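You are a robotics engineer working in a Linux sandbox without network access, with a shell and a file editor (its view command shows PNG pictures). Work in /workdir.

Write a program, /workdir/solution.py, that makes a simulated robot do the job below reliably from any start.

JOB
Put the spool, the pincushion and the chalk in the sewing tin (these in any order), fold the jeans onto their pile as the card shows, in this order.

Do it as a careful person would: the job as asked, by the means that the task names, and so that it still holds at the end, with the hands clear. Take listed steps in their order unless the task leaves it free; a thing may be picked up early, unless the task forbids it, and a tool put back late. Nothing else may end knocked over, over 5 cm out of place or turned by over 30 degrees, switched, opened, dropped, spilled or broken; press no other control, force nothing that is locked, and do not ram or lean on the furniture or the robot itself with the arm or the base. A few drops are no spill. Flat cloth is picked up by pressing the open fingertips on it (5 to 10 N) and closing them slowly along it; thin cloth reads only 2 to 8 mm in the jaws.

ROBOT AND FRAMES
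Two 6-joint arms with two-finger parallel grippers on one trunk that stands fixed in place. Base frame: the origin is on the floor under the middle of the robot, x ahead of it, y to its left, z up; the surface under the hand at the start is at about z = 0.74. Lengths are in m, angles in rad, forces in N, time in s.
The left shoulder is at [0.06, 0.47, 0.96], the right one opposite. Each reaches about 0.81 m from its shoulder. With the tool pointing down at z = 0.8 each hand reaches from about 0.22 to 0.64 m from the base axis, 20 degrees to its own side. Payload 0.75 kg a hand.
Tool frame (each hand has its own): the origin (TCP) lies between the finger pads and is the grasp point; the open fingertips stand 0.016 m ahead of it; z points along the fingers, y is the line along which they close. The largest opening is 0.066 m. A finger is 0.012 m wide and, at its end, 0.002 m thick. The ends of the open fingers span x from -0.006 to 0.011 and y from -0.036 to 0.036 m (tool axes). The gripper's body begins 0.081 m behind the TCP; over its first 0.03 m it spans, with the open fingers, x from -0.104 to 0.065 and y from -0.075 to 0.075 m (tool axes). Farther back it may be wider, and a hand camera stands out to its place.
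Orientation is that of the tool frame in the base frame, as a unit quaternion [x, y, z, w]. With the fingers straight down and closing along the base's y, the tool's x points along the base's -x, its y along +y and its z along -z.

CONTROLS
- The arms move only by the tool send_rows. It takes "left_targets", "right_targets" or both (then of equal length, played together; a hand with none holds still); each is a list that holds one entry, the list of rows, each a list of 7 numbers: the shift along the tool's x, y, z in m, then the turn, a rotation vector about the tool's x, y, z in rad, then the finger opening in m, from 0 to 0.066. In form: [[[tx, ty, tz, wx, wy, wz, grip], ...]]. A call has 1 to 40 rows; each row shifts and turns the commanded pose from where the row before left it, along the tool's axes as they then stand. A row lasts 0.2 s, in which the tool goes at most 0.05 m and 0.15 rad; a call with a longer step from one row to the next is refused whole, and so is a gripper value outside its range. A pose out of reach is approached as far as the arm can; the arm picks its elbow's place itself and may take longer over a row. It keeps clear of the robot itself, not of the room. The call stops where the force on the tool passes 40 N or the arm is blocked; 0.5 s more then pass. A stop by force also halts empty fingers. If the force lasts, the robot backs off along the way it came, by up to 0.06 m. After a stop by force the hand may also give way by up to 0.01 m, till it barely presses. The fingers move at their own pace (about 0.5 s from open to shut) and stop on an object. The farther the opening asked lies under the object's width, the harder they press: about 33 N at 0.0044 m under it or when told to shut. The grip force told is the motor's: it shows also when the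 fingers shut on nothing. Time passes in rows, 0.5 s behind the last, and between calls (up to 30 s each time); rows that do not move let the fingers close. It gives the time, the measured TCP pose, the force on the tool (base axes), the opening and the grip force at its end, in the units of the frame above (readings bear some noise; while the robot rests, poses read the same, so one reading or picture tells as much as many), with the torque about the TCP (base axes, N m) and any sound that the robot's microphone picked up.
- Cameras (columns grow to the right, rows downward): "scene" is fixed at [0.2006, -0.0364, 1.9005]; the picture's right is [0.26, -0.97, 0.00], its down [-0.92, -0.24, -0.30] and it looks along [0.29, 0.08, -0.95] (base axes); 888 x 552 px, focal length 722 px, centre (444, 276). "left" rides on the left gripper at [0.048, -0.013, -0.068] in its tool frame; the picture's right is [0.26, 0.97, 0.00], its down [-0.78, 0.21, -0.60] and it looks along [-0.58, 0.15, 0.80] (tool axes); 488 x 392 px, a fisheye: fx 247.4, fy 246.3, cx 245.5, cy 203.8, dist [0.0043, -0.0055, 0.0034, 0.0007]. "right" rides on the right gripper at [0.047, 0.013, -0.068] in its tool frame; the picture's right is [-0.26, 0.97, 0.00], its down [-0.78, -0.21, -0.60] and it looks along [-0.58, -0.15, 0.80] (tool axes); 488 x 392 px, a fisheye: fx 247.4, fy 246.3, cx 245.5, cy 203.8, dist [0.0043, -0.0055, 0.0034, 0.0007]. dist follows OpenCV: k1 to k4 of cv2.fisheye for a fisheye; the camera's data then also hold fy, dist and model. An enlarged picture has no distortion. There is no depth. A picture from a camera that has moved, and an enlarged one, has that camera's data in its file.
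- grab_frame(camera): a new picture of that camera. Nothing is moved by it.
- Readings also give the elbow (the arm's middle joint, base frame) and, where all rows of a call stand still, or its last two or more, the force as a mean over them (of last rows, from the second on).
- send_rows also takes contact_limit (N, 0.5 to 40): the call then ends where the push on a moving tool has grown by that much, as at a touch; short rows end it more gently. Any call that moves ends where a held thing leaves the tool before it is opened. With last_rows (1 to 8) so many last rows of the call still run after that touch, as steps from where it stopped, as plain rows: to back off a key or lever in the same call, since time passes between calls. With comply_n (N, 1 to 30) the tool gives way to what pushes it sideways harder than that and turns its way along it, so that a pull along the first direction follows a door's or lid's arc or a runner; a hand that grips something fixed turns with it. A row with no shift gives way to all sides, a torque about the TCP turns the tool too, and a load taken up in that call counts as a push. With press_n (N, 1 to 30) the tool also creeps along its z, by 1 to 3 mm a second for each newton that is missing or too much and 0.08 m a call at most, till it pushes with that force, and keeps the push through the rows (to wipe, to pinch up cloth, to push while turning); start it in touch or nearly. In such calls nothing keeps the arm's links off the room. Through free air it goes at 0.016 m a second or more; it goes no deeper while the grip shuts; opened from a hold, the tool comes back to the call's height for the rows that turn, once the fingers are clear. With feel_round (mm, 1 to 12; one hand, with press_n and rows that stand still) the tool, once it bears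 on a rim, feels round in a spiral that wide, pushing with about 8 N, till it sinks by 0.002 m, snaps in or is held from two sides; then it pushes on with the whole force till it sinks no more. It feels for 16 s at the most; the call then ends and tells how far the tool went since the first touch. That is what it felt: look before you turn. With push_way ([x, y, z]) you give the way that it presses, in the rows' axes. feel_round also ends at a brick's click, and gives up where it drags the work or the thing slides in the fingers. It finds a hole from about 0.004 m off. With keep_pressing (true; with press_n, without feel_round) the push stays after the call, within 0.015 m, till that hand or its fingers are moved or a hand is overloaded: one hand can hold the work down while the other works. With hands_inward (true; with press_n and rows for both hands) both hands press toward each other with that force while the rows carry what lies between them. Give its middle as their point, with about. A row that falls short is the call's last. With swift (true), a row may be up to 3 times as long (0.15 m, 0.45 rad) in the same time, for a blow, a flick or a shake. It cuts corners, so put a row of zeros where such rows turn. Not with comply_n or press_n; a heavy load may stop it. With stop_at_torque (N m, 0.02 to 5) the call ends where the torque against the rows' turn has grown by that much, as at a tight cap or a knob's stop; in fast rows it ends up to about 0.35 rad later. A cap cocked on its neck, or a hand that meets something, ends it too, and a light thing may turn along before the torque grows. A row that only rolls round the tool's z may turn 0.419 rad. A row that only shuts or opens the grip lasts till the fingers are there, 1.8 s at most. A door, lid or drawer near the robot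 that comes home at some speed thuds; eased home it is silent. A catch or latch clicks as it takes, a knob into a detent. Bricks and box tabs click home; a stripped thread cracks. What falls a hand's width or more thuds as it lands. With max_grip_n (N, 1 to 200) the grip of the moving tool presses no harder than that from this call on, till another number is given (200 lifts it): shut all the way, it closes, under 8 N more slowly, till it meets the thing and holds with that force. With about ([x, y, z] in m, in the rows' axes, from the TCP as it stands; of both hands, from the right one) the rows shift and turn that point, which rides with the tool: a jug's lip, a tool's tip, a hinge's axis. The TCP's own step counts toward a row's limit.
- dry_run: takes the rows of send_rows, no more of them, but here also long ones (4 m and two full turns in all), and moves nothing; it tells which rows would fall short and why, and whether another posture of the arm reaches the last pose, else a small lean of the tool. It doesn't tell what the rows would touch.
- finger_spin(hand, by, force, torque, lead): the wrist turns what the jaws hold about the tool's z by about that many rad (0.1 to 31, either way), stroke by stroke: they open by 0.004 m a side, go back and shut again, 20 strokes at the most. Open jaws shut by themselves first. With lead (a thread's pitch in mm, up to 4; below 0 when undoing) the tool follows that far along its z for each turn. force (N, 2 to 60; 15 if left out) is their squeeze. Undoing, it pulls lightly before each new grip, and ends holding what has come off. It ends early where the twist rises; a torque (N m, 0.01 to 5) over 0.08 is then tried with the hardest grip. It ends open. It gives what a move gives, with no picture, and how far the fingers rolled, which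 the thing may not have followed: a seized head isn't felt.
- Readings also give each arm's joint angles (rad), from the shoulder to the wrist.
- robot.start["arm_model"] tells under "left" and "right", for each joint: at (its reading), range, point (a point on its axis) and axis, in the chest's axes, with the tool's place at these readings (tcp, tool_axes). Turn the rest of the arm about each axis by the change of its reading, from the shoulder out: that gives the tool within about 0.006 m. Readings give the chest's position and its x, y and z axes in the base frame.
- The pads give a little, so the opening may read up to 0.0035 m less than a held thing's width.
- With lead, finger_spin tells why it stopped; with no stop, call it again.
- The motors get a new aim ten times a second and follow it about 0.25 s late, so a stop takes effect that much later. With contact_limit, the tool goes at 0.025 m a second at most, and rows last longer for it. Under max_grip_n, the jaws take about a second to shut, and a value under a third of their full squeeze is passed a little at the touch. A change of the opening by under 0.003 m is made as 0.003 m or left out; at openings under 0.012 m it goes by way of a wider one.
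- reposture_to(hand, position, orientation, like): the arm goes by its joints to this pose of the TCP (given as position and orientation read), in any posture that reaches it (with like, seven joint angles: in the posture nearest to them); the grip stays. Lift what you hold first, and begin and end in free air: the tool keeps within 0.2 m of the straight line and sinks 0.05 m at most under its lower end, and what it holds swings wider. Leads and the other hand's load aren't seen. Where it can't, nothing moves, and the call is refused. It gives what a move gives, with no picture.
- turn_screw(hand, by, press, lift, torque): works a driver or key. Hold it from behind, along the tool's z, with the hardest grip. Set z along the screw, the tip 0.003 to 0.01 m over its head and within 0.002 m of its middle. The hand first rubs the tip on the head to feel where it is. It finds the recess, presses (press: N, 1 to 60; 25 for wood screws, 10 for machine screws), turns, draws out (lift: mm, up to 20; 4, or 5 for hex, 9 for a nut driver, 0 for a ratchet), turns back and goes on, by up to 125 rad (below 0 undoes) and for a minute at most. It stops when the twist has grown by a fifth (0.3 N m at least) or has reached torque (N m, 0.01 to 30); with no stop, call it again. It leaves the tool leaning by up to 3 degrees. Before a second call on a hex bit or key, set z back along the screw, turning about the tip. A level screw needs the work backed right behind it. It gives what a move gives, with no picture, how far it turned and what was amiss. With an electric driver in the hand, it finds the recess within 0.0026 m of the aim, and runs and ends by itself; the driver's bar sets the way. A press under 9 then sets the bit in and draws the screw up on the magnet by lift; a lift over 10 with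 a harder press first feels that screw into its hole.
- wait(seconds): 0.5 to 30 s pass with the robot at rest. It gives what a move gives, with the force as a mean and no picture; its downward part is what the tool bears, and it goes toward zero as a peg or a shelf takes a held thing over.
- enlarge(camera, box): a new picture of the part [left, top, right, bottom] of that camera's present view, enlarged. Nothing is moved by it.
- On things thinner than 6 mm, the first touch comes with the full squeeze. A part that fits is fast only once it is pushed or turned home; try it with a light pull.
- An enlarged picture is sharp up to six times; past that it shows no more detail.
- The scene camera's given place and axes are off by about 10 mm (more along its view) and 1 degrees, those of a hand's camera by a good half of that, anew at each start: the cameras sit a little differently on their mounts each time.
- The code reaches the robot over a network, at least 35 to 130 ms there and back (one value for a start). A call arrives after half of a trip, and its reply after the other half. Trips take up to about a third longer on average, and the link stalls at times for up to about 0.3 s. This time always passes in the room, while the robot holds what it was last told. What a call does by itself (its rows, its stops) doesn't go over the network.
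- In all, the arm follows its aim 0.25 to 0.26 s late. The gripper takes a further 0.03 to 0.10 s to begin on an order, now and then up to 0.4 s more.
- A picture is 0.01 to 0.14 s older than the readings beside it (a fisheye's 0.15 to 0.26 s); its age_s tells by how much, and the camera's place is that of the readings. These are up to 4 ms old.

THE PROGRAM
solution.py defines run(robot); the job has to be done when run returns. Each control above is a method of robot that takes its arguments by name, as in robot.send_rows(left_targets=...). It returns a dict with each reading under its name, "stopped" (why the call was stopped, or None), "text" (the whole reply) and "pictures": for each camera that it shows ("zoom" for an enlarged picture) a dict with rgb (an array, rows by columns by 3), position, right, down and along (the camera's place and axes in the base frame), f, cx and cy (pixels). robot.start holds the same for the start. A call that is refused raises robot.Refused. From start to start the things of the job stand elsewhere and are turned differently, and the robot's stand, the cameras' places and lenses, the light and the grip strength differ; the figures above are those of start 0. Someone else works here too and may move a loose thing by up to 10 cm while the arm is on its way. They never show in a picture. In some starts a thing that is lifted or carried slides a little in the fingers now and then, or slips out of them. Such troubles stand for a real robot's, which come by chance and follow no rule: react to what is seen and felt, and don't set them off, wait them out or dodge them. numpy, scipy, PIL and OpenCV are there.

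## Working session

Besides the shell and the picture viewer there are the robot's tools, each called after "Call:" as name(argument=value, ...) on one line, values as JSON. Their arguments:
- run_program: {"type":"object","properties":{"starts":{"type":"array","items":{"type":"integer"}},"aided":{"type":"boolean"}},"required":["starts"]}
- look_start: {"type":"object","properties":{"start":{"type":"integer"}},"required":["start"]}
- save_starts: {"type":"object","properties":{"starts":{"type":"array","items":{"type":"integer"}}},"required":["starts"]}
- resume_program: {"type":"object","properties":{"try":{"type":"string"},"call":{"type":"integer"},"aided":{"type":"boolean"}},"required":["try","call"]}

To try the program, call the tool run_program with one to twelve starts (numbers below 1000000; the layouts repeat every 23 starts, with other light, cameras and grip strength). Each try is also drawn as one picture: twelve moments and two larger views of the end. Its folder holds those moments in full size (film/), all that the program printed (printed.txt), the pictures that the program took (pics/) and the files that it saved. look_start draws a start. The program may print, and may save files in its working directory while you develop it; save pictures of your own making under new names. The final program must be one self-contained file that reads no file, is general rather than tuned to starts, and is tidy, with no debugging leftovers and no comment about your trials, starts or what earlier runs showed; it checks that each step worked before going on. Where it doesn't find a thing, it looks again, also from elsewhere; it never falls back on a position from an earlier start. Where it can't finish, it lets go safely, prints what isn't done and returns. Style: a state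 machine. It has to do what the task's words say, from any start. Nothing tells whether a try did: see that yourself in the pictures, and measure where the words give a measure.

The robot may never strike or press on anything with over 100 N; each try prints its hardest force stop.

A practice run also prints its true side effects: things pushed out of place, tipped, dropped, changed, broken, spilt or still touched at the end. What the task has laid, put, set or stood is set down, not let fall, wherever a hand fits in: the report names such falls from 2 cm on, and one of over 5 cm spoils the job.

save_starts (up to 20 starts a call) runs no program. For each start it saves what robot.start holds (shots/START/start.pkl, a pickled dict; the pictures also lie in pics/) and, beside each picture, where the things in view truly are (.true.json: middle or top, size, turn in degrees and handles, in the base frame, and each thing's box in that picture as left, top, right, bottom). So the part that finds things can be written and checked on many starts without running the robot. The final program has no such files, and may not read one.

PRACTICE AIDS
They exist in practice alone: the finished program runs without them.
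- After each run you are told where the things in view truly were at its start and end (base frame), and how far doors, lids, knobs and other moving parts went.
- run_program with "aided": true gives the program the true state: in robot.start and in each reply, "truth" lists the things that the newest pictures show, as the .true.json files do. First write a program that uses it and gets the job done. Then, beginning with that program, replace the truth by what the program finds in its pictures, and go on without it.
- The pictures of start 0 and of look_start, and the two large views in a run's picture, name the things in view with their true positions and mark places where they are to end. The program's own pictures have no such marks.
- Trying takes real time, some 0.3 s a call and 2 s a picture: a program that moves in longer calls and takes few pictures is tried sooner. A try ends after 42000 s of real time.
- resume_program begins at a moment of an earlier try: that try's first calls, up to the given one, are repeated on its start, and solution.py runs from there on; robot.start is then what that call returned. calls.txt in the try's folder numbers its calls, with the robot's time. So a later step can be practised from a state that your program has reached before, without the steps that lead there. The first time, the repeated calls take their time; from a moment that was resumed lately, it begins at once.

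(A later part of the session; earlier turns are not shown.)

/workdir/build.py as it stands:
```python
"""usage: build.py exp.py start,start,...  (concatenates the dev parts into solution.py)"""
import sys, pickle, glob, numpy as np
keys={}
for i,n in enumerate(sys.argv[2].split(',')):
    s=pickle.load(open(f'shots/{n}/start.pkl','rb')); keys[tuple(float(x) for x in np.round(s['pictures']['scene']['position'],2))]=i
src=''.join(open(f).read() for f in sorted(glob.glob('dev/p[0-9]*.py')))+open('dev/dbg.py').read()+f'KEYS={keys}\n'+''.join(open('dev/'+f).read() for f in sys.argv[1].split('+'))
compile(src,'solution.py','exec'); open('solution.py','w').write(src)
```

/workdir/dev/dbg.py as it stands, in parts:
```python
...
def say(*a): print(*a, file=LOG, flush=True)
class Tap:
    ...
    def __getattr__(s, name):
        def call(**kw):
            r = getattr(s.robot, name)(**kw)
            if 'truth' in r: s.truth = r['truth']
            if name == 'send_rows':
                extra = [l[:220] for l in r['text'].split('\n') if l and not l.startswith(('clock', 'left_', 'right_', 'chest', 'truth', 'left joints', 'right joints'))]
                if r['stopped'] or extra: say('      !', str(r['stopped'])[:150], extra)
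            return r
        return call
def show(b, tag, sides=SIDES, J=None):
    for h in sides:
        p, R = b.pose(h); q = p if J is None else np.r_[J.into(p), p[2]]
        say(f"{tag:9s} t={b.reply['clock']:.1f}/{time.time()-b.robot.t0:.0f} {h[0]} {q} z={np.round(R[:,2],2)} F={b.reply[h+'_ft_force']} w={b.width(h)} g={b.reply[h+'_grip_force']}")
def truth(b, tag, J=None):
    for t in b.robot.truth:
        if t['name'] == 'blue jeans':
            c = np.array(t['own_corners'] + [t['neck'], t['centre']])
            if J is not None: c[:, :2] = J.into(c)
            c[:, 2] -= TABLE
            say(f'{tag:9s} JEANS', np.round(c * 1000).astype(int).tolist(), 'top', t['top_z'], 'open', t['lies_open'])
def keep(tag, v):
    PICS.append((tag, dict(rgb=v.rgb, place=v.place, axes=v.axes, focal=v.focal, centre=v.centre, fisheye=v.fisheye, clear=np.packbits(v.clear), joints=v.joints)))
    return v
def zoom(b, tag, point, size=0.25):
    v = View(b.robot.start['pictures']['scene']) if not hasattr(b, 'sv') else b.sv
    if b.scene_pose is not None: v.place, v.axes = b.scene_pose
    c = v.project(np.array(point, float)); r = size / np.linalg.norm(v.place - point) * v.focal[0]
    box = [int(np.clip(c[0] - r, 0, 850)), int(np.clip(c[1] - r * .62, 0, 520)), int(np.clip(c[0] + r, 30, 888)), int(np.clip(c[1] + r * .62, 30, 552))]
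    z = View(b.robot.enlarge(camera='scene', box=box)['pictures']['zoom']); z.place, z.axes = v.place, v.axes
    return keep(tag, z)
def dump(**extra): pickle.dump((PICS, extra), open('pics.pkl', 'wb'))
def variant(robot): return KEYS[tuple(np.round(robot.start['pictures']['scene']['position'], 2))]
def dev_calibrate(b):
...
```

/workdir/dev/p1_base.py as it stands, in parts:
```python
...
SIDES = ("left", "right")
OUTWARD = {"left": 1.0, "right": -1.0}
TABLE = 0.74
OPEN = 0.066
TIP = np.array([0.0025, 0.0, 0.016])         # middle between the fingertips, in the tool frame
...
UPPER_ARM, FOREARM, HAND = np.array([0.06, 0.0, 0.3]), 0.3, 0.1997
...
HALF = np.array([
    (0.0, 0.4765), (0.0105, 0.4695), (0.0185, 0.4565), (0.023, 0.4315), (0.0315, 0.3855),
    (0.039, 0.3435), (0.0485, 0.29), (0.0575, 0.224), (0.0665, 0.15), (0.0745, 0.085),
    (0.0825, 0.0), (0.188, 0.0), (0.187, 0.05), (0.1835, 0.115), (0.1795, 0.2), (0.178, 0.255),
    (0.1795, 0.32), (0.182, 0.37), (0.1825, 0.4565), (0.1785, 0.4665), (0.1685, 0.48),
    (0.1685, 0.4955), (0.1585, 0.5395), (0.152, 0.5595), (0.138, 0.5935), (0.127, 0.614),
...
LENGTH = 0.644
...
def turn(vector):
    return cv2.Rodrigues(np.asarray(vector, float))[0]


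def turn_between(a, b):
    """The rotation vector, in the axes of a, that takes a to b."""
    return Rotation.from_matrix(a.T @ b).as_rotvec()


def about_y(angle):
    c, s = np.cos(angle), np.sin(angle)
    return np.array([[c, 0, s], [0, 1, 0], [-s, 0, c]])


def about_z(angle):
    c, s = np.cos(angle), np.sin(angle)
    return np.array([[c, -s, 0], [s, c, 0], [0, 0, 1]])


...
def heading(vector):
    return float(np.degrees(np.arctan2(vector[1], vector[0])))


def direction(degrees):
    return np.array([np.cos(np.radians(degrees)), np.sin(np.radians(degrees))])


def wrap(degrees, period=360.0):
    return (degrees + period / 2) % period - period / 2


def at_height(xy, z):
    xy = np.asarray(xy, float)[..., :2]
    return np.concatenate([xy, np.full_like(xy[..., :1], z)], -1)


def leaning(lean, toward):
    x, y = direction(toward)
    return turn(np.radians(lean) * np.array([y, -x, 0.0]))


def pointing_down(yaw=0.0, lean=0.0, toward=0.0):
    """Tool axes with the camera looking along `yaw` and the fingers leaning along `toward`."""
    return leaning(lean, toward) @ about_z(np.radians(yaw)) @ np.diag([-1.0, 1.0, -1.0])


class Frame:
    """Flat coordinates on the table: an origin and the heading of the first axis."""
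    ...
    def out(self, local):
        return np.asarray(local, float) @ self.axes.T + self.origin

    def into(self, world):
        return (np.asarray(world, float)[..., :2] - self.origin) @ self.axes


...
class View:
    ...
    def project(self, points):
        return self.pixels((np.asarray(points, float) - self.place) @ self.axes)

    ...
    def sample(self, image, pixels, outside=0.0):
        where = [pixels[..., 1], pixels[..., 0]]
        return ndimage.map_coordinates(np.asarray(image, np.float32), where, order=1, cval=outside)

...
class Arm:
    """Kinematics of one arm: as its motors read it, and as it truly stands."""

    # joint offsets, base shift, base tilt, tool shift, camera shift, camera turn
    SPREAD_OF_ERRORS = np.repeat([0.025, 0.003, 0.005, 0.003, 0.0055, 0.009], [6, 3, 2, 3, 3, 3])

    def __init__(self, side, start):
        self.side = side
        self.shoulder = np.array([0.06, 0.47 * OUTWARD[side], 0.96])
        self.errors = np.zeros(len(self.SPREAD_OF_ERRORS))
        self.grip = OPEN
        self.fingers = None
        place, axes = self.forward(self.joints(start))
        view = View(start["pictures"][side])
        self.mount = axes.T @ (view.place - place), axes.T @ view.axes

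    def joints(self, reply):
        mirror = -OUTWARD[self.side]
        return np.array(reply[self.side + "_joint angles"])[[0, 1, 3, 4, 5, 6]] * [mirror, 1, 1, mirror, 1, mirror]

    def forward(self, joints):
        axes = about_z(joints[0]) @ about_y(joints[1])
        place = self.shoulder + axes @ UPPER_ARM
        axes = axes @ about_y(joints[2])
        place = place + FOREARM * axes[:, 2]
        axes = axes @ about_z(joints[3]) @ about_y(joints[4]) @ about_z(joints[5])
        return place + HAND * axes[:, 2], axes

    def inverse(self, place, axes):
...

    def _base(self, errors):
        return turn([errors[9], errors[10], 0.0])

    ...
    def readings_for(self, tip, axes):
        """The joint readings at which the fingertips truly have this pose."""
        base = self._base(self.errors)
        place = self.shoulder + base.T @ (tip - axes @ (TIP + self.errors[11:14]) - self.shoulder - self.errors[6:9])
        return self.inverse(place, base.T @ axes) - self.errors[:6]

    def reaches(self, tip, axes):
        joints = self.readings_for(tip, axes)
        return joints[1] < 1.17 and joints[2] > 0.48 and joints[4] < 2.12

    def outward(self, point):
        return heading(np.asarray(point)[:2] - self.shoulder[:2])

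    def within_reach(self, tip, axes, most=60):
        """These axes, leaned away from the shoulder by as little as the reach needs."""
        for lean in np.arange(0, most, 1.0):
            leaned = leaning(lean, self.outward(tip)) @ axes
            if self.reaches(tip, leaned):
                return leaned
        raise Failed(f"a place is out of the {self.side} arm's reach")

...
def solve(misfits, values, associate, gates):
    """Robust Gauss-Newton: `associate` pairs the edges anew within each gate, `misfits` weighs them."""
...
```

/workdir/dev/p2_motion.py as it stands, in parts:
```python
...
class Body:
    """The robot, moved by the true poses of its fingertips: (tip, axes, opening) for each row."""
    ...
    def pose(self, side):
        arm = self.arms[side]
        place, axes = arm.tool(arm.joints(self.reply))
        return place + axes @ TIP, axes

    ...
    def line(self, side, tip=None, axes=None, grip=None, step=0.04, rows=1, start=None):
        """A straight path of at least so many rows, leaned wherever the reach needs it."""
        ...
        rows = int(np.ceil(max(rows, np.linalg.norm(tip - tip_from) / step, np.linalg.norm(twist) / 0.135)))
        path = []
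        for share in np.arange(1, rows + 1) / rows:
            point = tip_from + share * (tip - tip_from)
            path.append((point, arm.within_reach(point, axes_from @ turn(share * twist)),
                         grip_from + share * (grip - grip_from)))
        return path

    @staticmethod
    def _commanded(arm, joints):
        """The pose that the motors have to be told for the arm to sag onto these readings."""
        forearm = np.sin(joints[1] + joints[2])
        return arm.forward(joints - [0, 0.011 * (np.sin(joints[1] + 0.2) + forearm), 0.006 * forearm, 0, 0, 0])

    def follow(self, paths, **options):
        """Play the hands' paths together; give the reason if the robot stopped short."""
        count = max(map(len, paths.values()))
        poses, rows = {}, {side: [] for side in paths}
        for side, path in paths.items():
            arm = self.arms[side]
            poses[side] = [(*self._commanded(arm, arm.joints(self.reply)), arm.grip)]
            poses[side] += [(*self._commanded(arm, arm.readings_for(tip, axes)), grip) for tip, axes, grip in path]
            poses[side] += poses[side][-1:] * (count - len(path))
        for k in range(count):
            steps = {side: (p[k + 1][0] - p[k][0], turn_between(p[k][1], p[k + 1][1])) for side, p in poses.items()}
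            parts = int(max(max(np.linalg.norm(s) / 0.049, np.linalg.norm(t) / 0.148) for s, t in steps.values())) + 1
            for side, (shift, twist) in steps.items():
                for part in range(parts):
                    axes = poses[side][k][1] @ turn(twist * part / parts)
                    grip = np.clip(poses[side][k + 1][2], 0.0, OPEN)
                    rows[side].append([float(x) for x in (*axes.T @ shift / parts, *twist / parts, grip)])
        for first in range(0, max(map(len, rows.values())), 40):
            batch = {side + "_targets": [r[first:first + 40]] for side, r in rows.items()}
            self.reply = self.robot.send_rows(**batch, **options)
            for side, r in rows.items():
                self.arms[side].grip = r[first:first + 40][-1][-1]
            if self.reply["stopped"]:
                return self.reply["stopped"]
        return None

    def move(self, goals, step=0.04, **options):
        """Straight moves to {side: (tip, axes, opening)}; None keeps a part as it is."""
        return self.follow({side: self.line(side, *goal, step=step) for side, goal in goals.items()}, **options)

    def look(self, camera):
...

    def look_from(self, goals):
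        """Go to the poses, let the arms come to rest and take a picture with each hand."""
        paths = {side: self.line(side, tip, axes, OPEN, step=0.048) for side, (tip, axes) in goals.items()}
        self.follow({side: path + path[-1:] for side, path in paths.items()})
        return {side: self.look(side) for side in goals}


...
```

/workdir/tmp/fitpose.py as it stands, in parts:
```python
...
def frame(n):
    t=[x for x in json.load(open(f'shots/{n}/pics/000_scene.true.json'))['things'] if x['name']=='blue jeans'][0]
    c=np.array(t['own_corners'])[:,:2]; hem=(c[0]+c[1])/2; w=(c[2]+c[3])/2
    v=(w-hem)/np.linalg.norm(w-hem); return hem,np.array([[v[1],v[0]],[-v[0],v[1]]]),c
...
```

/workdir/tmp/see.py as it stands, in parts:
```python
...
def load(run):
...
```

Call:
run_program(starts=[1,2,5])

```text
start 1: the program ran to its end; ended at 152 s after 152 calls; force stops 0; side effects: none; picture: runs/009_start1/film.png
truly, at the start (base frame, m): spool middle [0.608, 0.542, 0.76], turned -22.0 degrees; sewing tin top [0.38, 0.42, 0.744], turned -90.0 degrees; pincushion middle [0.679, -0.387, 0.757], turned -131.0 degrees; chalk middle [0.628, 0.327, 0.75], turned -100.0 degrees; blue jeans middle [0.4, 0.003, 0.744], its own corners (two of the hem, then the upper outer ends) [[0.234, -0.328, 0.749], [0.609, -0.303, 0.749], [0.506, 0.335, 0.748], [0.255, 0.318, 0.751]], the middle of its top edge [0.379, 0.327, 0.742], 100% lying open; sewing tin middle [0.38, 0.42, 0.757], turned -90.0 degrees; folded jeans middle [0.418, -0.477, 0.779], turned -108.0 degrees; folded jeans middle [0.416, -0.472, 0.753], turned -111.0 degrees
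truly, at the end (base frame, m): spool middle [0.608, 0.542, 0.76], turned -22.0 degrees; sewing tin top [0.38, 0.42, 0.744], turned -90.0 degrees; pincushion middle [0.679, -0.387, 0.757], turned -131.0 degrees; chalk middle [0.628, 0.327, 0.75], turned -100.0 degrees; blue jeans middle [0.4, 0.003, 0.744], its own corners (two of the hem, then the upper outer ends) [[0.234, -0.328, 0.749], [0.609, -0.303, 0.749], [0.506, 0.335, 0.748], [0.255, 0.318, 0.751]], the middle of its top edge [0.379, 0.327, 0.742], 100% lying open; folded jeans middle [0.418, -0.477, 0.779], turned -108.0 degrees; folded jeans middle [0.416, -0.472, 0.753], turned -111.0 degrees; sewing tin middle [0.38, 0.42, 0.757], turned -90.0 degrees; folding card middle [0.736, 0.027, 0.873], turned -83.0 degrees

start 2: the program ran to its end; ended at 163 s after 152 calls; force stops 0; side effects: none; picture: runs/009_start2/film.png
truly, at the start (base frame, m): spool middle [0.599, 0.504, 0.76], turned -101.0 degrees; sewing tin top [0.38, 0.42, 0.744], turned -90.0 degrees; pincushion middle [0.686, -0.435, 0.757], turned -50.0 degrees; chalk middle [0.707, 0.311, 0.75], turned -4.0 degrees; blue jeans middle [0.42, -0.003, 0.744], its own corners (two of the hem, then the upper outer ends) [[0.232, -0.323, 0.749], [0.608, -0.323, 0.749], [0.547, 0.321, 0.748], [0.296, 0.321, 0.751]], the middle of its top edge [0.42, 0.322, 0.742], 100% lying open; folded jeans middle [0.383, -0.462, 0.779], turned -88.0 degrees; sewing tin middle [0.38, 0.42, 0.757], turned -90.0 degrees; folded jeans middle [0.377, -0.453, 0.753], turned -91.0 degrees
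truly, at the end (base frame, m): spool middle [0.599, 0.504, 0.76], turned -101.0 degrees; sewing tin top [0.38, 0.42, 0.744], turned -90.0 degrees; pincushion middle [0.686, -0.435, 0.757], turned -50.0 degrees; chalk middle [0.707, 0.311, 0.75], turned -4.0 degrees; blue jeans middle [0.42, -0.003, 0.744], its own corners (two of the hem, then the upper outer ends) [[0.232, -0.323, 0.749], [0.608, -0.323, 0.749], [0.547, 0.321, 0.748], [0.296, 0.321, 0.751]], the middle of its top edge [0.42, 0.322, 0.742], 100% lying open; folded jeans middle [0.383, -0.462, 0.779], turned -88.0 degrees; folded jeans middle [0.377, -0.453, 0.753], turned -91.0 degrees; sewing tin middle [0.38, 0.42, 0.757], turned -90.0 degrees; folding card middle [0.727, 0.0, 0.873], turned -92.0 degrees

start 5: the program ran to its end; ended at 157 s after 152 calls; force stops 0; side effects: none; picture: runs/009_start5/film.png
truly, at the start (base frame, m): spool middle [0.558, 0.435, 0.76], turned -76.0 degrees; sewing tin top [0.43, 0.47, 0.744], turned -90.0 degrees; pincushion middle [0.716, -0.302, 0.757], turned 96.0 degrees; chalk middle [0.651, 0.449, 0.75], turned 43.0 degrees; blue jeans middle [0.443, 0.038, 0.744], its own corners (two of the hem, then the upper outer ends) [[0.253, -0.28, 0.749], [0.628, -0.283, 0.749], [0.573, 0.361, 0.748], [0.321, 0.363, 0.751]], the middle of its top edge [0.445, 0.363, 0.742], 100% lying open; sewing tin middle [0.43, 0.47, 0.757], turned -90.0 degrees
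truly, at the end (base frame, m): spool middle [0.558, 0.435, 0.76], turned -76.0 degrees; sewing tin top [0.43, 0.47, 0.744], turned -90.0 degrees; pincushion middle [0.716, -0.302, 0.757], turned 96.0 degrees; chalk middle [0.651, 0.449, 0.75], turned 43.0 degrees; blue jeans middle [0.443, 0.038, 0.744], its own corners (two of the hem, then the upper outer ends) [[0.253, -0.28, 0.749], [0.628, -0.283, 0.749], [0.573, 0.361, 0.748], [0.321, 0.363, 0.751]], the middle of its top edge [0.445, 0.363, 0.742], 100% lying open; folded jeans middle [0.398, -0.424, 0.779], turned -80.0 degrees; folded jeans middle [0.388, -0.42, 0.753], turned -82.0 degrees; sewing tin middle [0.43, 0.47, 0.757], turned -90.0 degrees; folding card middle [0.763, 0.153, 0.873], turned -92.0 degrees
```

```bash
cd /workdir && cat > tmp/ident.py <<'EOF'
import pickle
exec(open('dev/p1_base.py').read())
np.set_printoptions(precision=1,suppress=True,linewidth=170)
import matplotlib; matplotlib.use('Agg')
EOF
cat > tmp/ident.py <<'EOF'
import pickle
exec(open('dev/p1_base.py').read())
np.set_printoptions(precision=1,suppress=True,linewidth=170)
D={}
for n in (1,2,5):
    log=pickle.load(open(f'runs/009_start{n}/log.pkl','rb')); s=pickle.load(open(f'shots/{n}/start.pkl','rb'))
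    print([ (i,r['stopped'],[k for k in r if 'short' in k or 'reach' in k]) for i,(p,r) in enumerate(log) if r['stopped'] or 'reach' in r['text']])
    for h in SIDES:
        a=Arm(h,s)
        A=np.array([a.inverse(np.array(r[h+'_position']),Rotation.from_quat(r[h+'_orientation']).as_matrix()) for p,r in log])
        C=[np.array([a.inverse(*q) for q in p[h]]) for p,r in log]
        F=np.array([np.r_[r[h+'_ft_force'],r[h+'_wrist_torque']] for p,r in log])
        D[n,h]=(a,A,C,F,np.array([a.joints(r) for p,r in log]))
        if n==1 and h=='left':
            for i in range(2,45): print((C[i][-1]-C[i-1][-1])*1000,(A[i]-C[i][-1])*1000,F[i,:3],F[i,3:]*10)
pickle.dump({k:v[1:] for k,v in D.items()},open('tmp/ident.pkl','wb'))
EOF
python3 tmp/ident.py
```

```text
[]
[  4.3 -15.4  13.1  -0.    2.2   4.3] [ -0.9  11.8 -12.3  -0.9   6.7   3.4] [ 6.2 -3.  -0.7] [ 0.  -0.7 -0.1]
[-13.2   1.7  -2.2  -0.    0.5 216.7] [ 3.7 10.  -3.8 -0.2  0.1 -1.7] [ 5.6 -3.   0.9] [ 1.3  1.4 -0.3]
[ 62.   25.4 -34.1  -0.    8.7  62. ] [-3.3 -8.1  9.1 -0.8 -5.5 -0.4] [-5.7  3.3 -1.7] [-0.4 -1.5  0.2]
[-122.5  233.6  -79.6    0.  -154.  -122.5] [ -1.6 -10.2   8.6  -0.9   3.4   3.4] [-5.8  3.2 -0.1] [ 0.6  1.5 -0.2]
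[ 13.1 -69.8 111.3   0.  -41.4  13.1] [ -5.7  18.6 -12.2   0.5   2.5  -7.3] [ 7.  -4.5 -1.8] [0.7 1.1 0. ]
[  0.  -38.3 -35.6  -0.   73.9  -0. ] [ -1.9  17.9  12.1  -0.9 -13.   -0.8] [-0.2  0.  -3.7] [-0.7 -1.  -0.1]
[ -64.1  129.2 -191.4    0.    62.2  -64.1] [ 3.  -5.1 11.2 -1.  -8.8  8. ] [-7.1  3.9 -0.8] [-0.8 -0.9  0.2]
[ -44.1 -113.1  226.7    0.  -113.6   85.5] [ 4.  16.5 -7.2  1.1 -2.2 -4.5] [ 6.2 -4.6 -1.4] [0.5 1.  0.3]
[-29.6   3.1  -4.7   0.    1.6 -29.6] [ 2.7 12.1  1.6  0.9 -6.5 -1.4] [ 3.8 -3.4 -1.6] [0.1 0.5 0.6]
[  0.   41.9  31.3   0.  -73.1   0. ] [ 2.4 -9.4 -8.5  1.3  2.7 -3.8] [ 1.4 -0.7  2.6] [0.7 1.9 0.5]
[  0.   21.9  12.6   0.  -34.5   0. ] [ 2.5 -9.7 -7.5  1.3  2.  -1.9] [ 1.8 -0.8  3.9] [0.8 1.5 0.1]
[ 182.5 -161.2  -11.6   -0.   172.8  182.5] [ -0.6   9.4  15.2  -0.3 -10.   -6. ] [ 1.1 -0.1 -2.9] [-0.2 -1.5 -0.2]
[ 44.   53.5 -77.4  -0.   23.9 293.1] [ -0.8 -15.1  14.8  -1.6  -3.9  -5.7] [-5.9  3.5 -0.9] [-1.  -1.4 -0.2]
[ 208.3 -188.8  260.4   -0.   -71.5  208.3] [ -6.8  11.5  -9.2  -1.9   1.8 -11.5] [ 7.4 -1.4 -0.7] [ 0.5  1.3 -0.4]
[ -8.8  34.5 -44.8  -0.   10.4 251.6] [ 1.5 -8.4  8.8 -4.9 -1.6 -3.4] [-6.   1.8 -0.7] [ 0.8 -0.1 -0.1]
[-70.7  -9.9  13.1   0.   -3.1 -70.7] [ 1.8  2.3 -4.9 -7.6 -2.6  9.8] [ 3.8 -1.9  1.1] [ 0.7  1.8 -0.1]
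[   0.    89.1   74.2    0.  -163.3    0. ] [ 1.2 -8.7 -7.6 -7.6  1.  10.2] [ 1.5 -0.2  3.8] [ 0.6  1.5 -0.3]
[  0.   25.   13.8   0.  -38.8   0. ] [ 1.5 -7.6 -8.2 -7.9  0.5 10.9] [ 1.5 -0.6  1.2] [ 1.   1.6 -0.4]
[ -6.7 -11.8  17.5   0.   -5.7  -6.7] [ 3.4  4.3 -6.4 -5.8 -1.4  8.9] [ 4.7 -1.2  1. ] [ 0.7  1.4 -0.3]
[  10.7 -355.4  271.6    0.    83.9 -424.2] [-10.8   8.2  -7.6  -4.6  -2.9  -0.9] [ 5.9 -2.6 -1.4] [-1.  -1.5 -0.3]
[ -6.4 -15.4  15.6   0.   -0.2  -6.4] [-3.8  4.9 -7.7 -2.  -1.3  0.6] [ 5.4 -2.3  0.4] [-0.4 -0.5  0.1]
[   0.    60.8   41.4    0.  -102.2    0. ] [ -0.5 -10.3  -9.2  -3.6   5.2   5.2] [ 1.3 -1.1  3.3] [0.4 1.7 0.1]
[-13.3  11.5 -12.6   0.    1.1 -13.3] [ 4.7 -6.1  3.2 -5.2  2.5  9.4] [-3.5  2.   1. ] [0.3 1.8 0.4]
[   0.  -110.7  -89.    -0.   199.7    0. ] [  3.   13.5   7.6  -3.4 -11.3   6.1] [ 0.1 -0.4 -4.3] [-0.8 -0.5  0.3]
[-51.3  68.8 -68.8   0.   -0.  -51.3] [ 3.8 -4.7  9.4 -1.9 -7.   6.1] [-4.1  3.3 -0.8] [-0.8 -1.   0.3]
[ -0.6 -16.1  16.6   0.   -0.5  -0.6] [ 4.3 12.6 -9.6 -1.9 -5.3  6.7] [ 6.5 -1.7 -1.8] [-1.5 -1.6  0.1]
[-14.7   9.8 -10.1   0.    0.3 -14.7] [ 2.8  1.8  1.5 -1.9 -5.6  5.1] [ 0.   0.8 -1.4] [-1.1 -1.3  0. ]
[ -80.5   36.1  -38.     0.     1.9 -453.2] [  4.1 -10.5  12.7  -1.3  -9.4  11.3] [-4.8  2.  -1. ] [-0.2 -0.1  0.7]
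[-11.2 -13.8  10.2  -0.    3.6 235.9] [ 3.7  7.2 -0.6  0.7 -8.6 -8.2] [ 3.3 -0.6 -1.6] [-1.1 -1.1  0.7]
[   0.   103.1   85.     0.  -188.1 -425. ] [  3.5  -6.2 -13.1  -2.4   6.6   9.2] [ 1.2 -1.   3.8] [ 0.4  2.  -0.1]
[   0.  -103.1  -85.    -0.   188.1  502.5] [ 3.3 13.8  2.1 -4.5 -2.4 -0.3] [ 0.2  0.7 -4.6] [-0.8 -1.6 -0.1]
[   0.   103.1   85.     0.  -188.1  381.7] [-4.5 -6.8 -8.9  2.  -0.2 -6.5] [ 0.1 -0.3  2.1] [ 0.4  1.  -0.3]
[-81.1 -34.4  40.5   0.   -6.1 -81.1] [-2.3 10.9 -9.8 -0.  -1.1 -1.3] [ 5.4 -3.4 -0.6] [0.6 1.2 0. ]
[  0.  -57.5 -40.   -0.   97.5   0. ] [-3.   7.4  8.5  0.7 -7.7 -0.5] [ 0.5  0.3 -4.5] [-0.9 -1.4  0. ]
[-24.8  30.9 -33.9   0.    2.9 314.9] [  3.9 -11.5   9.8   0.1  -2.3   1.9] [-5.2  3.9  0.2] [ 0.8  0.3 -0.3]
[ 30.1  71.2 -82.3  -0.   11.1  30.1] [ -2.1 -11.1  13.6  -0.  -10.5   0.4] [-4.9  3.2 -1.3] [-0.5 -1.3 -0.3]
[39.9  0.  -0.1 -0.   0.  39.9] [ 0.2 -8.   9.4 -2.7 -7.4  6.9] [-4.8  2.6  0. ] [ 0.  -0.3 -0.1]
[-16.4   2.1  -2.5   0.    0.4 -16.4] [ 5.7 -7.   9.9 -2.6 -6.8 12.4] [-4.4  3.9  0. ] [ 0.8  0.1 -0.3]
[  0.   24.3  18.9   0.  -43.2   0. ] [  3.7 -10.4  -4.7  -0.7  -2.9   9.4] [0.4 0.  4.1] [ 1.1  1.3 -0.3]
[  0.   10.6   7.4   0.  -18.    0. ] [  4.5 -11.2  -3.8  -3.1  -0.9  11.7] [-0.1  0.5  3.3] [ 1.3  1.4 -0.2]
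[   0.    10.9    7.1    0.   -18.1 -522.1] [ 1.9 -7.8 -5.2 -1.5  0.5  9.7] [0.2 0.2 2.5] [ 0.6  0.9 -0.6]
[  9.4   3.6 -15.3  -0.   11.7   9.4] [-4.8 -8.5  8.1 -0.7 -5.8  0.7] [-4.8  2.  -0.7] [-0.8 -1.8  0.1]
[  0.   26.8  16.2   0.  -43.1  -0. ] [-1.7 -8.9 -7.5 -1.   1.8  3.9] [ 0.2 -0.8  3.9] [0.9 1.  0.1]
[]
[]
```

```bash
cd /workdir && cat > tmp/ident2.py <<'EOF'
import pickle
exec(open('dev/p1_base.py').read())
np.set_printoptions(precision=1,suppress=True,linewidth=190)
D=pickle.load(open('tmp/ident.pkl','rb')); s=pickle.load(open('shots/1/start.pkl','rb'))
def jac(a,q):
    p,R=a.forward(q); J=np.zeros((6,6))
    for j in range(6):
        d=np.zeros(6); d[j]=1e-5; p2,Q=a.forward(q+d); J[:3,j]=(p2-p)/1e-5; J[3:,j]=Rotation.from_matrix(Q@R.T).as_rotvec()/1e-5
    return J
for (n,h),(A,C,F,JA) in D.items():
    a=Arm(h,s); E=A-np.array([c[-1] for c in C]); Js=np.array([jac(a,q) for q in A]); cat=np.vstack(C); ends=np.cumsum([len(c) for c in C])-1
    def hyst(f):
        st=np.zeros(6); out=[st]
        for d in np.diff(cat,axis=0): st=np.clip(st-d,-f,f); out.append(st)
        return np.array(out)[ends]
    def drift(x): return np.array([np.linalg.solve(J,np.r_[x[:3]+np.cross(x[3:],a.forward(q)[0]-[0.4,0,1]),x[3:]]) for J,q in zip(Js,A)])
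    o=least_squares(lambda x:np.r_[(E-hyst(abs(x[:6]))-drift(x[6:12]))[3:].ravel()],np.r_[np.full(6,.005),np.zeros(6)])
    res=(E-hyst(abs(o.x[:6]))-drift(o.x[6:12]))[3:]; cart=np.einsum('nij,nj->ni',Js[3:,:3],res); raw=np.einsum('nij,nj->ni',Js[3:,:3],(E-drift(o.x[6:12]))[3:])
    print(n,h[0],'fric',abs(o.x[:6])*1000,'res',res.std(0)*1000,'cart',cart.std(0)*1000,'raw',raw.std(0)*1000)
    E2=E-drift(o.x[6:12]); T=np.einsum('nji,nj->ni',Js,F); Tp=np.einsum('nji,nj->ni',Js[:,:3],F[:,:3]); Tw=np.einsum('nji,nj->ni',Js[:,3:],F[:,3:])
    for name,X in (('full',T),('force',Tp),('torque',Tw),('wrist',Tp-Tp[:,4:5]*[0,1,1,0,0,0])):
        k=(X*E2)[3:].sum(0)/(X*X+1e-9)[3:].sum(0); res=(E2-k*X)[3:]
        if n==1 or name=='wrist':print('    ',name,'k',k*1000,'res',res.std(0)*1000,'cart',np.einsum('nij,nj->ni',Js[3:,:3],res).std(0)*1000,'tau',np.percentile(abs(X),70,axis=0)*10)
EOF
python3 tmp/ident2.py
```

```text
1 l fric [ 2.2 10.9  9.   9.6  3.7  3.8] res [2.5 3.3 3.5 4.1 3.5 4.5] cart [0.8 1.  1.2] raw [2.2 1.7 4.1]
     full k [ 4.4  4.7  4.3 -0.9 -1.5 57.9] res [ 3.2 10.3  4.7  4.1  4.7  5.6] cart [1.3 1.3 4.3] tau [ 1.9  8.9 22.7  1.1 12.5  0.3]
     force k [ 4.7  3.6  4.1  2.7 -1.8  0. ] res [ 3.2 10.5  4.5  4.1  4.6  5.9] cart [1.3 1.3 4.3] tau [ 1.9 10.2 23.9  0.9 13.5  0. ]
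     torque k [-13.2   1.1 -41.8 -15.7  21.   57.9] res [ 3.3 11.   6.5  4.   3.7  5.6] cart [1.6 1.4 3.8] tau [0.3 1.7 1.7 0.5 1.7 0.3]
     wrist k [ 4.7  9.2  8.4  2.7 -1.8  0. ] res [3.2 3.4 3.9 4.1 4.6 5.9] cart [1.1 1.2 1.4] tau [ 1.9 12.6 11.1  0.9 13.5  0. ]
1 r fric [ 1.8 13.1  7.9 81.4  3.7  2.8] res [2.5 5.  4.5 3.  3.8 4. ] cart [0.9 1.  1.7] raw [1.6 1.5 5.1]
     full k [ 1.9  4.1  4.  -3.1 -1.4 51.1] res [ 3.1 12.6  5.   3.   5.   4.4] cart [1.5 1.4 5.9] tau [ 2.4 10.4 21.6  1.2 13.4  0.4]
     force k [ 2.7  3.1  3.8 -1.8 -1.6  0. ] res [ 3.  12.8  4.8  3.   4.9  4.8] cart [1.5 1.3 5.9] tau [ 2.3 12.2 22.4  1.  14.3  0. ]
     torque k [-29.6   2.7 -37.5  -6.1  21.9  51.1] res [ 2.9 13.1  6.5  3.   3.9  4.4] cart [1.4 1.4 5. ] tau [0.4 1.7 1.7 0.7 1.7 0.4]
     wrist k [ 2.7  8.6  9.1 -1.8 -1.6  0. ] res [3.  4.9 4.8 3.  4.9 4.8] cart [1.3 1.3 1.6] tau [ 2.3 15.6  9.3  1.  14.3  0. ]
2 l fric [ 2.6 10.4  7.9 20.1  3.5  3.1] res [2.3 3.4 3.5 3.4 3.5 4. ] cart [0.8 0.9 1.1] raw [2.  1.5 3.8]
     wrist k [ 6.2  8.3  8.  -1.8 -1.6  0. ] res [3.2 4.2 3.9 3.4 4.6 5.1] cart [1.3 1.1 1.5] tau [ 2.2 13.  10.5  1.  12.5  0. ]
2 r fric [ 1.8 13.6 10.2 31.3  4.6  3.9] res [2.4 4.7 5.8 3.2 4.8 3.3] cart [1.  0.9 1.5] raw [2.  1.6 4.9]
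     wrist k [ 2.1  8.4  9.4  0.6 -2.2  0. ] res [2.9 5.1 6.2 3.2 5.7 5.1] cart [1.5 1.3 1.8] tau [ 2.3 17.2 11.4  1.  16.9  0. ]
5 l fric [ 2.1 11.6  7.9 87.7  3.5  3.2] res [2.2 3.1 3.4 4.  4.2 4.6] cart [0.7 0.8 1. ] raw [1.9 1.4 4.1]
     wrist k [  3.6   8.9   7.8 -11.5  -1.5   0. ] res [3.  3.5 3.8 3.8 5.2 5.7] cart [1.1 1.  1.3] tau [ 1.7 13.  10.4  0.8 13.9  0. ]
5 r fric [  1.   13.    8.1 127.1   3.9   2.8] res [2.3 4.1 4.1 3.  3.7 3.7] cart [0.8 0.8 1.4] raw [1.7 1.2 5.1]
     wrist k [ 1.6  8.   8.2 -6.2 -1.7  0. ] res [2.4 4.1 4.6 3.  4.9 4.5] cart [1.2 1.  1.5] tau [ 2.2 17.  10.3  0.9 15.9  0. ]
```

```bash
cd /workdir && python3 - <<'EOF'
s=open('dev/p1_base.py').read()
s=s.replace("""    SPREAD_OF_ERRORS = np.repeat([0.025, 0.003, 0.005, 0.003, 0.0055, 0.009], [6, 3, 2, 3, 3, 3])
""","""    SPREAD_OF_ERRORS = np.repeat([0.025, 0.003, 0.005, 0.003, 0.0055, 0.009], [6, 3, 2, 3, 3, 3])
    FRICTION = np.array([0.002, 0.012, 0.0085, 0.0, 0.0037, 0.0])   # how far a moving joint trails
    SOFTNESS = 0.0085                                               # of shoulder and elbow, rad per N m
""")
s=s.replace("""        self.grip = OPEN
        self.fingers = None
""","""        self.grip = OPEN
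        self.lag = np.zeros(6)
        self.fingers = None
""")
s=s.replace("""    def _base(self, errors):""","""    def feel_lag(self, reply):
        \"\"\"Learn from the force reading how far shoulder and elbow stand from their aims.\"\"\"
        joints = self.joints(reply)
        place, axes = self.forward(joints)
        wrist, plane = place - HAND * axes[:, 2] - self.shoulder, about_z(joints[0])
        levers = np.array([wrist, wrist - plane @ about_y(joints[1]) @ UPPER_ARM])
        self.lag[1:3] = self.SOFTNESS * np.cross(levers, reply[self.side + "_ft_force"]) @ plane[:, 1]

    def aim(self, joints):
        \"\"\"The pose that the motors are told, for the arm to sag and trail onto these readings.\"\"\"
        forearm = np.sin(joints[1] + joints[2])
        sag = [0, 0.011 * (np.sin(joints[1] + 0.2) + forearm), 0.006 * forearm, 0, 0, 0]
        return self.forward(joints - sag - self.lag)

    def _base(self, errors):""")
open('dev/p1_base.py','w').write(s)
s=open('dev/p2_motion.py').read()
a=s.index("    @staticmethod\n    def _commanded"); b=s.index("        for k in range(count):")
s=s[:a]+'''    def _aims(self, side, path, pressing):
        """What the motors are told along a path. A pressing arm keeps the lag that it has."""
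        arm = self.arms[side]
        arm.feel_lag(self.reply)
        before = arm.joints(self.reply)
        aims = [(*arm.aim(before), arm.grip)]
        for tip, axes, grip in path:
            joints = arm.readings_for(tip, axes)
            if not pressing:
                arm.lag = np.clip(arm.lag - 5 * wrap(joints - before, 2 * np.pi), -arm.FRICTION, arm.FRICTION)
            aims.append((*arm.aim(joints), grip))
            before = joints
        return aims

    def follow(self, paths, **options):
        """Play the hands' paths together; give the reason if the robot stopped short."""
        count = max(map(len, paths.values()))
        poses, rows = {}, {side: [] for side in paths}
        for side, path in paths.items():
            poses[side] = self._aims(side, path, "press_n" in options)
            poses[side] += poses[side][-1:] * (count - len(path))
'''+s[b:]
s=s.replace("""            parts = int(max(max(np.linalg.norm(s) / 0.049, np.linalg.norm(t) / 0.148)""","""            parts = int(max(max(np.linalg.norm(s) / 0.0498, np.linalg.norm(t) / 0.1495)""")
s=s.replace('''    def move(self, goals''','''    def route(self, side, stops, step=0.04):
        """Straight lines through the stops, each (tip, axes, opening) with None for what stays."""
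        path = []
        for stop in stops:
            path += self.line(side, *stop, step=step, start=path[-1] if path else None)
        return path

    def move(self, goals''')
s=s.replace('''    def look_from(self, goals):''','''    def above(self, side, point, height=0.24, yaw=None):
        """The hand's pose for its camera to see the point from nearly straight above."""
        arm = self.arms[side]
        yaw = arm.outward(point) if yaw is None else yaw
        camera = at_height(np.asarray(point)[:2] - 0.2 * height * direction(yaw), TABLE + height)
        for lean in range(-10, 60, 2):
            axes = pointing_down(yaw, lean, arm.outward(point))
            tip = camera + axes @ (TIP - arm.mount[0])
            if arm.reaches(tip, axes):
                break
        return tip, axes

    def look_from(self, goals):''')
s=s.replace("self.line(side, tip, axes, OPEN, step=0.048)","self.line(side, tip, axes, OPEN, step=0.044)")
open('dev/p2_motion.py','w').write(s)
EOF
cat > dev/p3_cloth.py <<'EOF'


# ---------------------------------------------------------------- seeing cloth

class Footprint:
    """Where denim lies about the origin of a frame, on a grid, as far as all the views agree."""

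    CELL = 0.002

    def __init__(self, views, frame, half, z, without=None):
        self.frame = frame
        self.along, self.across = (np.arange(-h, h, self.CELL) + self.CELL / 2 for h in half)
        self.local = np.stack(np.meshgrid(self.along, self.across, indexing="ij"), -1)
        points = frame.out(self.local)
        denim, self.bare = np.zeros((2, *points.shape[:2]), bool)
        for view in views:
            pixels = view.project(at_height(points, z))
            seen = view.sample(view.clear & (view.light > 25), pixels) > 0.99
            blueness = view.sample(view.blueness, pixels)
            denim |= seen & (blueness > -0.02)
            self.bare |= seen & (blueness <= -0.02)
        denim &= ~self.bare
        if without is not None:
            denim &= ~without(points)
        labels = ndimage.label(ndimage.binary_opening(denim, iterations=2))[0]
        self.mask = ndimage.binary_fill_holes(labels == np.argmax(np.bincount(labels.ravel(), minlength=2)[1:]) + 1)

    def end(self):
        """The end of the cloth that faces along the frame: its middle, its heading and its width."""
        columns = self.mask.sum(0) > 8
        if columns.sum() < 20:
            return None
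        reach = np.where(self.mask, self.along[:, None], -1.0).max(0)[columns] + self.CELL / 2
        across = self.across[columns]
        front = reach > np.percentile(reach, 80) - 0.022
        for _ in range(3):
            slope, offset = np.polyfit(across[front], reach[front], 1)
            front = np.abs(reach - slope * across - offset) < 0.012
        low, high = across[front].min(), across[front].max()
        inner = front & (np.abs(across - (low + high) / 2) < 0.36 * (high - low))
        slope, offset = np.polyfit(across[inner], reach[inner], 1)
        middle = self.frame.out([offset + slope * (low + high) / 2, (low + high) / 2])
        return middle, self.frame.yaw - np.degrees(np.arctan(slope)), high - low + self.CELL
EOF
cat > dev/e6.py <<'EOF'
# hem/waist depth, bundle depth, bundle tilt, bundle press, drape lean
VAR=[(.035,.045,14,8,0),(.035,.045,30,8,20),(.035,.040,45,8,20),(.028,.035,14,8,20),(.028,.035,30,8,0),(.028,.030,45,8,0),
     (.042,.052,14,8,20),(.042,.045,22,12,0),(.035,.030,22,8,20),(.035,.052,22,6,20)]
def edge_at(v):
    o=HALF[11:-1]; return float(np.interp(v,o[:,1],o[:,0]))
def flat(v): return np.r_[v[:2],0.0]
def pinch_axes(arm,point,inward,yaw_off,tilt):
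    best=None
    for twist in (0,-8,8,-16,16,-24,24,-32,32):
        for lean in range(0,36,2):
            if best and lean+0.7*abs(twist)>=best[0]: break
            yaw=inward+twist+yaw_off; tow=yaw if np.cos(np.radians(yaw-arm.outward(point)))>0 else yaw+180
            R=leaning(tilt,inward+twist)@pointing_down(yaw,lean,tow)
            if arm.reaches(at_height(point+0.008*direction(arm.outward(point)),TABLE-0.004),R): best=(lean+0.7*abs(twist),R,inward+twist); break
    return best[1:]
def pinch(b,grips,tag,press=6):
    plan={}
    for h,(edge,inward,yaw_off,depth,tilt,thick) in grips.items():
        w=min(OPEN,(depth+0.011)/np.cos(np.radians(tilt))); inner=edge+direction(inward)*depth
        R,inward=pinch_axes(b.arms[h],inner-direction(inward)*w/2,inward,yaw_off,tilt); d=direction(inward)
        c=inner-d*w/2*np.cos(np.radians(tilt))
        if tilt>20: c=edge-d*0.008+d*w/2*np.cos(np.radians(tilt))
        plan[h]=(c,R,w,d,TABLE+max(thick,w/2*np.sin(np.radians(tilt)))+0.003,tilt,depth,edge)
    b.follow({h:b.route(h,[(at_height(c,z+0.05),R,w)])+b.line(h,at_height(c,z),R,w,step=0.02,start=(at_height(c,z+0.05),R,w)) for h,(c,R,w,d,z,*_) in plan.items()}); show(b,tag+'near'); say('   aim',{h:(p[0],p[4]) for h,p in plan.items()})
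    b.follow({h:b.line(h,rows=3) for h in plan},press_n=press); show(b,tag+'press',plan)
    paths={}
    for h,(c,R,w,d,z,tilt,depth,edge) in plan.items():
        p=b.pose(h)[0]; gap=0.006 if tilt<10 else 0.018
        goal=at_height(edge+d*(depth-gap/2+0.007),p[2]-(w-gap)/2*np.sin(np.radians(tilt))) if tilt>10 else p+flat(d)*((w-gap)/2+0.007)
        paths[h]=b.line(h,goal,grip=0.0,rows=6)
    b.follow({h:p+p[-1:] for h,p in paths.items()},press_n=press); show(b,tag+'pinch',plan)
    for h in plan: keep(tag+'pinch'+h[0],b.look(h))
def release(b,ways,tag,sweep=0.055):
    b.follow({h:[(b.pose(h)[0]-flat(d)*0.004,b.pose(h)[1],0.032 if b.width(h)<0.014 else 0.05)] for h,d in ways.items()}); show(b,tag+'open',ways)
    for h in ways: keep(tag+'open'+h[0],b.look(h))
    paths={}
    for h,d in ways.items():
        p,R=b.pose(h); q=p+flat(d)*sweep; q[0]=max(q[0],0.232)
        paths[h]=b.route(h,[(q,),(q+[0,0,0.07],)],step=0.025)
    b.follow(paths); show(b,tag+'away',ways)
def arc(b,h,end,profile,R1,floor=TABLE):
    p,R0=b.pose(h); tw=turn_between(R0,R1); stops=[]
    for s,z in profile: stops.append((at_height(p+s*(at_height(end,0)-p),floor+z),R0@turn(s*tw),0.0))
    return b.route(h,stops,step=0.036)
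def see_end(b,h,point,out,z,tag,yaw=0,views=None,without=None):
    v=keep(tag,views[h] if views else b.look_from({h:b.above(h,point,yaw=yaw)})[h])
    e=Footprint([v],Frame(point,out),(0.09,0.12),z,without).end(); say(tag,'expected',point,out,'found',e); return e
def run(robot):
    b=Body(Tap(robot)); depth,bdepth,btilt,bpress,dlean=VAR[variant(robot)]; say(VAR[variant(robot)])
    try:
        J,_=dev_calibrate(b); W=lambda uv,z: at_height(J.out(uv),z); pile=b.robot.pile; PF=Frame(pile['centre'],pile['yaw']+90)
        on_pile=lambda p:(np.abs(PF.into(p))<[0.125,0.098]).all(-1)
        # leg on leg
        E={'left':(edge_at(0.55),0.55,195,0.028),'right':(0.188,0.03,180,0.024)}
        pinch(b,{h:(J.out(e[:2]),J.yaw+e[2],90*OUTWARD[h],e[3],3,0.008) for h,e in E.items()},'L'); truth(b,'Lpinch',J)
        paths={}
        for h,e in E.items():
            r=e[0]-e[3]; end=J.out((-r-0.010,e[1]-0.007*(h=='left'))); end[0]=max(end[0],0.235)
            prof=[(0.1,0.4),(0.3,0.72),(0.5,0.75),(0.7,0.55),(0.875,0.3)] if h=='left' else [(0.1,0.35),(0.25,0.62),(0.45,0.6),(0.675,0.42),(0.875,0.25)]
            p,R0=b.pose(h); R1=pointing_down(J.yaw-90*OUTWARD[h]-(15 if h=='left' else 0)); tw=turn_between(R0,R1)
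            k=np.array([(0,0)]+[(s,0.008+z*r) for s,z in prof]+[(1,0.02)]); t=np.linspace(0,1,len(k)); paths[h]=[]
            for x in np.arange(1,13)/12:
                s,z=np.interp(x,t,k[:,0]),np.interp(x,t,k[:,1]); q=at_height(p+s*(at_height(end,0)-p),TABLE+z)
                paths[h].append((q,b.arms[h].within_reach(q,R0@turn(x*tw)),0.0))
            say('   aim',h,end)
        b.follow(paths); show(b,'Ldown')
        release(b,{h:direction(J.yaw+180) for h in SIDES},'L')
        hem,waist=J.out((-0.135,0)),J.out((-0.063,LENGTH))
        vs=b.look_from({'left':b.above('left',waist,yaw=0),'right':b.above('right',hem,yaw=0)})
        hem,_,_=see_end(b,'right',hem,J.yaw-90,0.748,'hem',views=vs,without=on_pile); waist,_,_=see_end(b,'left',waist,J.yaw+90,0.748,'waist',views=vs)
        zoom(b,'legs',W((-0.08,0.32),0.76),0.38); truth(b,'legs',J)
        K=Frame(waist,heading(waist-hem)-heading([0.072,LENGTH])); d=K.axes[:,1]
        # hem third
        pinch(b,{'right':(hem,K.yaw+90,-90,depth,5,0.012)},'H')
        land=K.out((-0.055,-0.304-depth+0.008)); drag=0
        while not b.arms['right'].reaches(at_height(land+d*(0.02-drag),0.76),pointing_down(0,6,60)): drag+=0.005
        p=b.pose('right')[0]; say('   drag',drag)
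        b.follow({'right':b.route('right',[(at_height(p[:2]+d*(0.02-drag/2),0.80),),(at_height(p[:2]+d*((0.045-drag) if drag else 0.08),0.86),pointing_down(K.yaw))],step=0.03),
                  'left':b.line('left',*b.above('left',waist-d*drag,yaw=0))}); show(b,'Hlift')
        waist,_,_=see_end(b,'left',waist-d*drag,K.yaw+90,0.748,'waist2',views={'left':b.look('left')}); K=Frame(waist,K.yaw); truth(b,'Hlift',J)
        land=K.out((-0.055,-0.304-depth+0.008)); say('   aim',land)
        b.follow({'right':arc(b,'right',land,[(0.3,0.125),(0.55,0.095),(0.8,0.055),(1,0.028)],pointing_down(K.yaw))}); show(b,'Hdown')
        release(b,{'right':d},'H')
        fold=K.out((-0.057,-0.474))
        vs=b.look_from({'left':b.above('left',waist,yaw=0),'right':b.above('right',fold,yaw=0)})
        fold,_,_=see_end(b,'right',fold,K.yaw-90,0.752,'fold',views=vs,without=on_pile); waist,_,_=see_end(b,'left',waist,K.yaw+90,0.748,'waist3',views=vs)
        zoom(b,'hemfold',W((-0.08,0.4),0.76),0.3); truth(b,'hemfold',J)
        K=Frame(fold,heading(waist-fold)-heading([0.057,0.474])); d=K.axes[:,1]
        # waist third
        pinch(b,{'left':(waist,K.yaw-90,90,depth,5,0.012)},'W')
        land=K.out((0.05,depth-0.008)); drag=0
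        while not b.arms['left'].reaches(at_height(land+d*(drag-0.02),0.77),pointing_down(0,6,-60)): drag+=0.005
        p=b.pose('left')[0]; say('   drag',drag)
        b.follow({'left':b.route('left',[(at_height(p[:2]-d*0.03,0.82),),(at_height(p[:2]-d*(0.085 if drag else 0.11),0.91),),(at_height(p[:2]-d*((0.09-drag) if drag else 0.13),0.92),pointing_down(K.yaw))],step=0.03),
                  'right':b.line('right',*b.above('right',fold+d*drag*0.7-d*0.03,yaw=0))}); show(b,'Wlift')
        fold,_,_=see_end(b,'right',fold+d*drag,K.yaw-90,0.752,'fold2',views={'right':b.look('right')},without=on_pile); K=Frame(fold,K.yaw); truth(b,'Wlift',J)
        zoom(b,'Wlift',at_height(fold+d*0.2,0.78),0.3)
        land=K.out((0.05,depth-0.008)); say('   aim',land)
        b.follow({'left':arc(b,'left',land,[(0.35,0.175),(0.6,0.125),(0.82,0.07),(1,0.037)],pointing_down(K.yaw)),'right':b.line('right',[0.36,-0.3,0.93],pointing_down(20))}); show(b,'Wdown')
        release(b,{'left':-d},'W')
        mid=K.out((0.025,0.115))
        b.move({'left':([0.36,0.36,0.95],pointing_down(-20))})
        keep('bundle_l',b.look_from({'left':b.above('left',mid,0.3)})['left'])
        b.follow({'left':b.line('left',[0.36,0.42,0.97],pointing_down(-40),OPEN)})
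        end,out,width=see_end(b,'right',K.out((0.025,0)),K.yaw-90,0.756,'bundle_r',without=on_pile)
        zoom(b,'bundle',at_height(mid,0.76),0.2); truth(b,'bundle',J)
        # onto the pile
        pinch(b,{'right':(end,K.yaw+90,-90,bdepth,btilt,0.022)},'B',bpress); zoom(b,'Bpinch',at_height(mid,0.76),0.2)
        p=b.pose('right')[0]
        b.follow({'right':b.route('right',[(at_height(p[:2]+d*0.03,0.84),),(at_height(p[:2]+d*0.08,0.96),pointing_down(K.yaw)),(at_height(p[:2]+d*0.06,1.04),)],step=0.035)}); show(b,'Blift')
        keep('Bliftl',b.look_from({'left':(np.array([0.38,0.40,0.97]),pointing_down(-90,35,-90))})['left']); zoom(b,'Blift',at_height(p,0.92),0.25)
        e=PF.axes[:,0]; R=pointing_down(PF.yaw+90)
        b.follow({'right':b.route('right',[(at_height(PF.out((-0.10,0.1)),1.05),R),(at_height(PF.out((-0.11,0)),1.04),R)],step=0.035)}); show(b,'Bover')
        zoom(b,'Bover',at_height(PF.origin,0.9),0.25)
        R1=leaning(dlean,PF.yaw+180)@R; land=PF.out((0.115-bdepth+0.008,0))
        b.follow({'right':arc(b,'right',land,[(0.12,0.21),(0.4,0.155),(0.7,0.09),(0.9,0.05),(1,0.03)],R1,0.79)}); show(b,'Bdown'); say('   aim',land)
        zoom(b,'Bdown',at_height(PF.origin,0.8),0.2)
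        release(b,{'right':e},'B',0.07)
        keep('final',b.look_from({'right':b.above('right',PF.origin,0.36)})['right'])
        keep('side',b.look_from({'right':(at_height(PF.out((0,0.24)),0.86),pointing_down(PF.yaw-90,15,PF.yaw-90))})['right'])
        zoom(b,'finalz',at_height(PF.origin,0.8),0.2); truth(b,'final',PF)
    except Exception:
        import traceback; say(traceback.format_exc())
    finally:
        dump(J=(J.origin,J.yaw),P=(PF.origin,PF.yaw))
EOF
python3 - <<'EOF'
s=open('/workdir/dev/dbg.py').read()
s=s.replace("""            if 'truth' in r: s.truth = r['truth']
""","""            if 'truth' in r:
                s.truth = r['truth']
                for t in s.truth:
                    if t['name'] == 'folded jeans' and t['centre'][2] > 0.77: s.pile = t
""")
open('/workdir/dev/dbg.py','w').write(s)
EOF
python3 build.py e6.py 0,4,5,7,8,10,11,16,18,20
```

```text
(no output)
```

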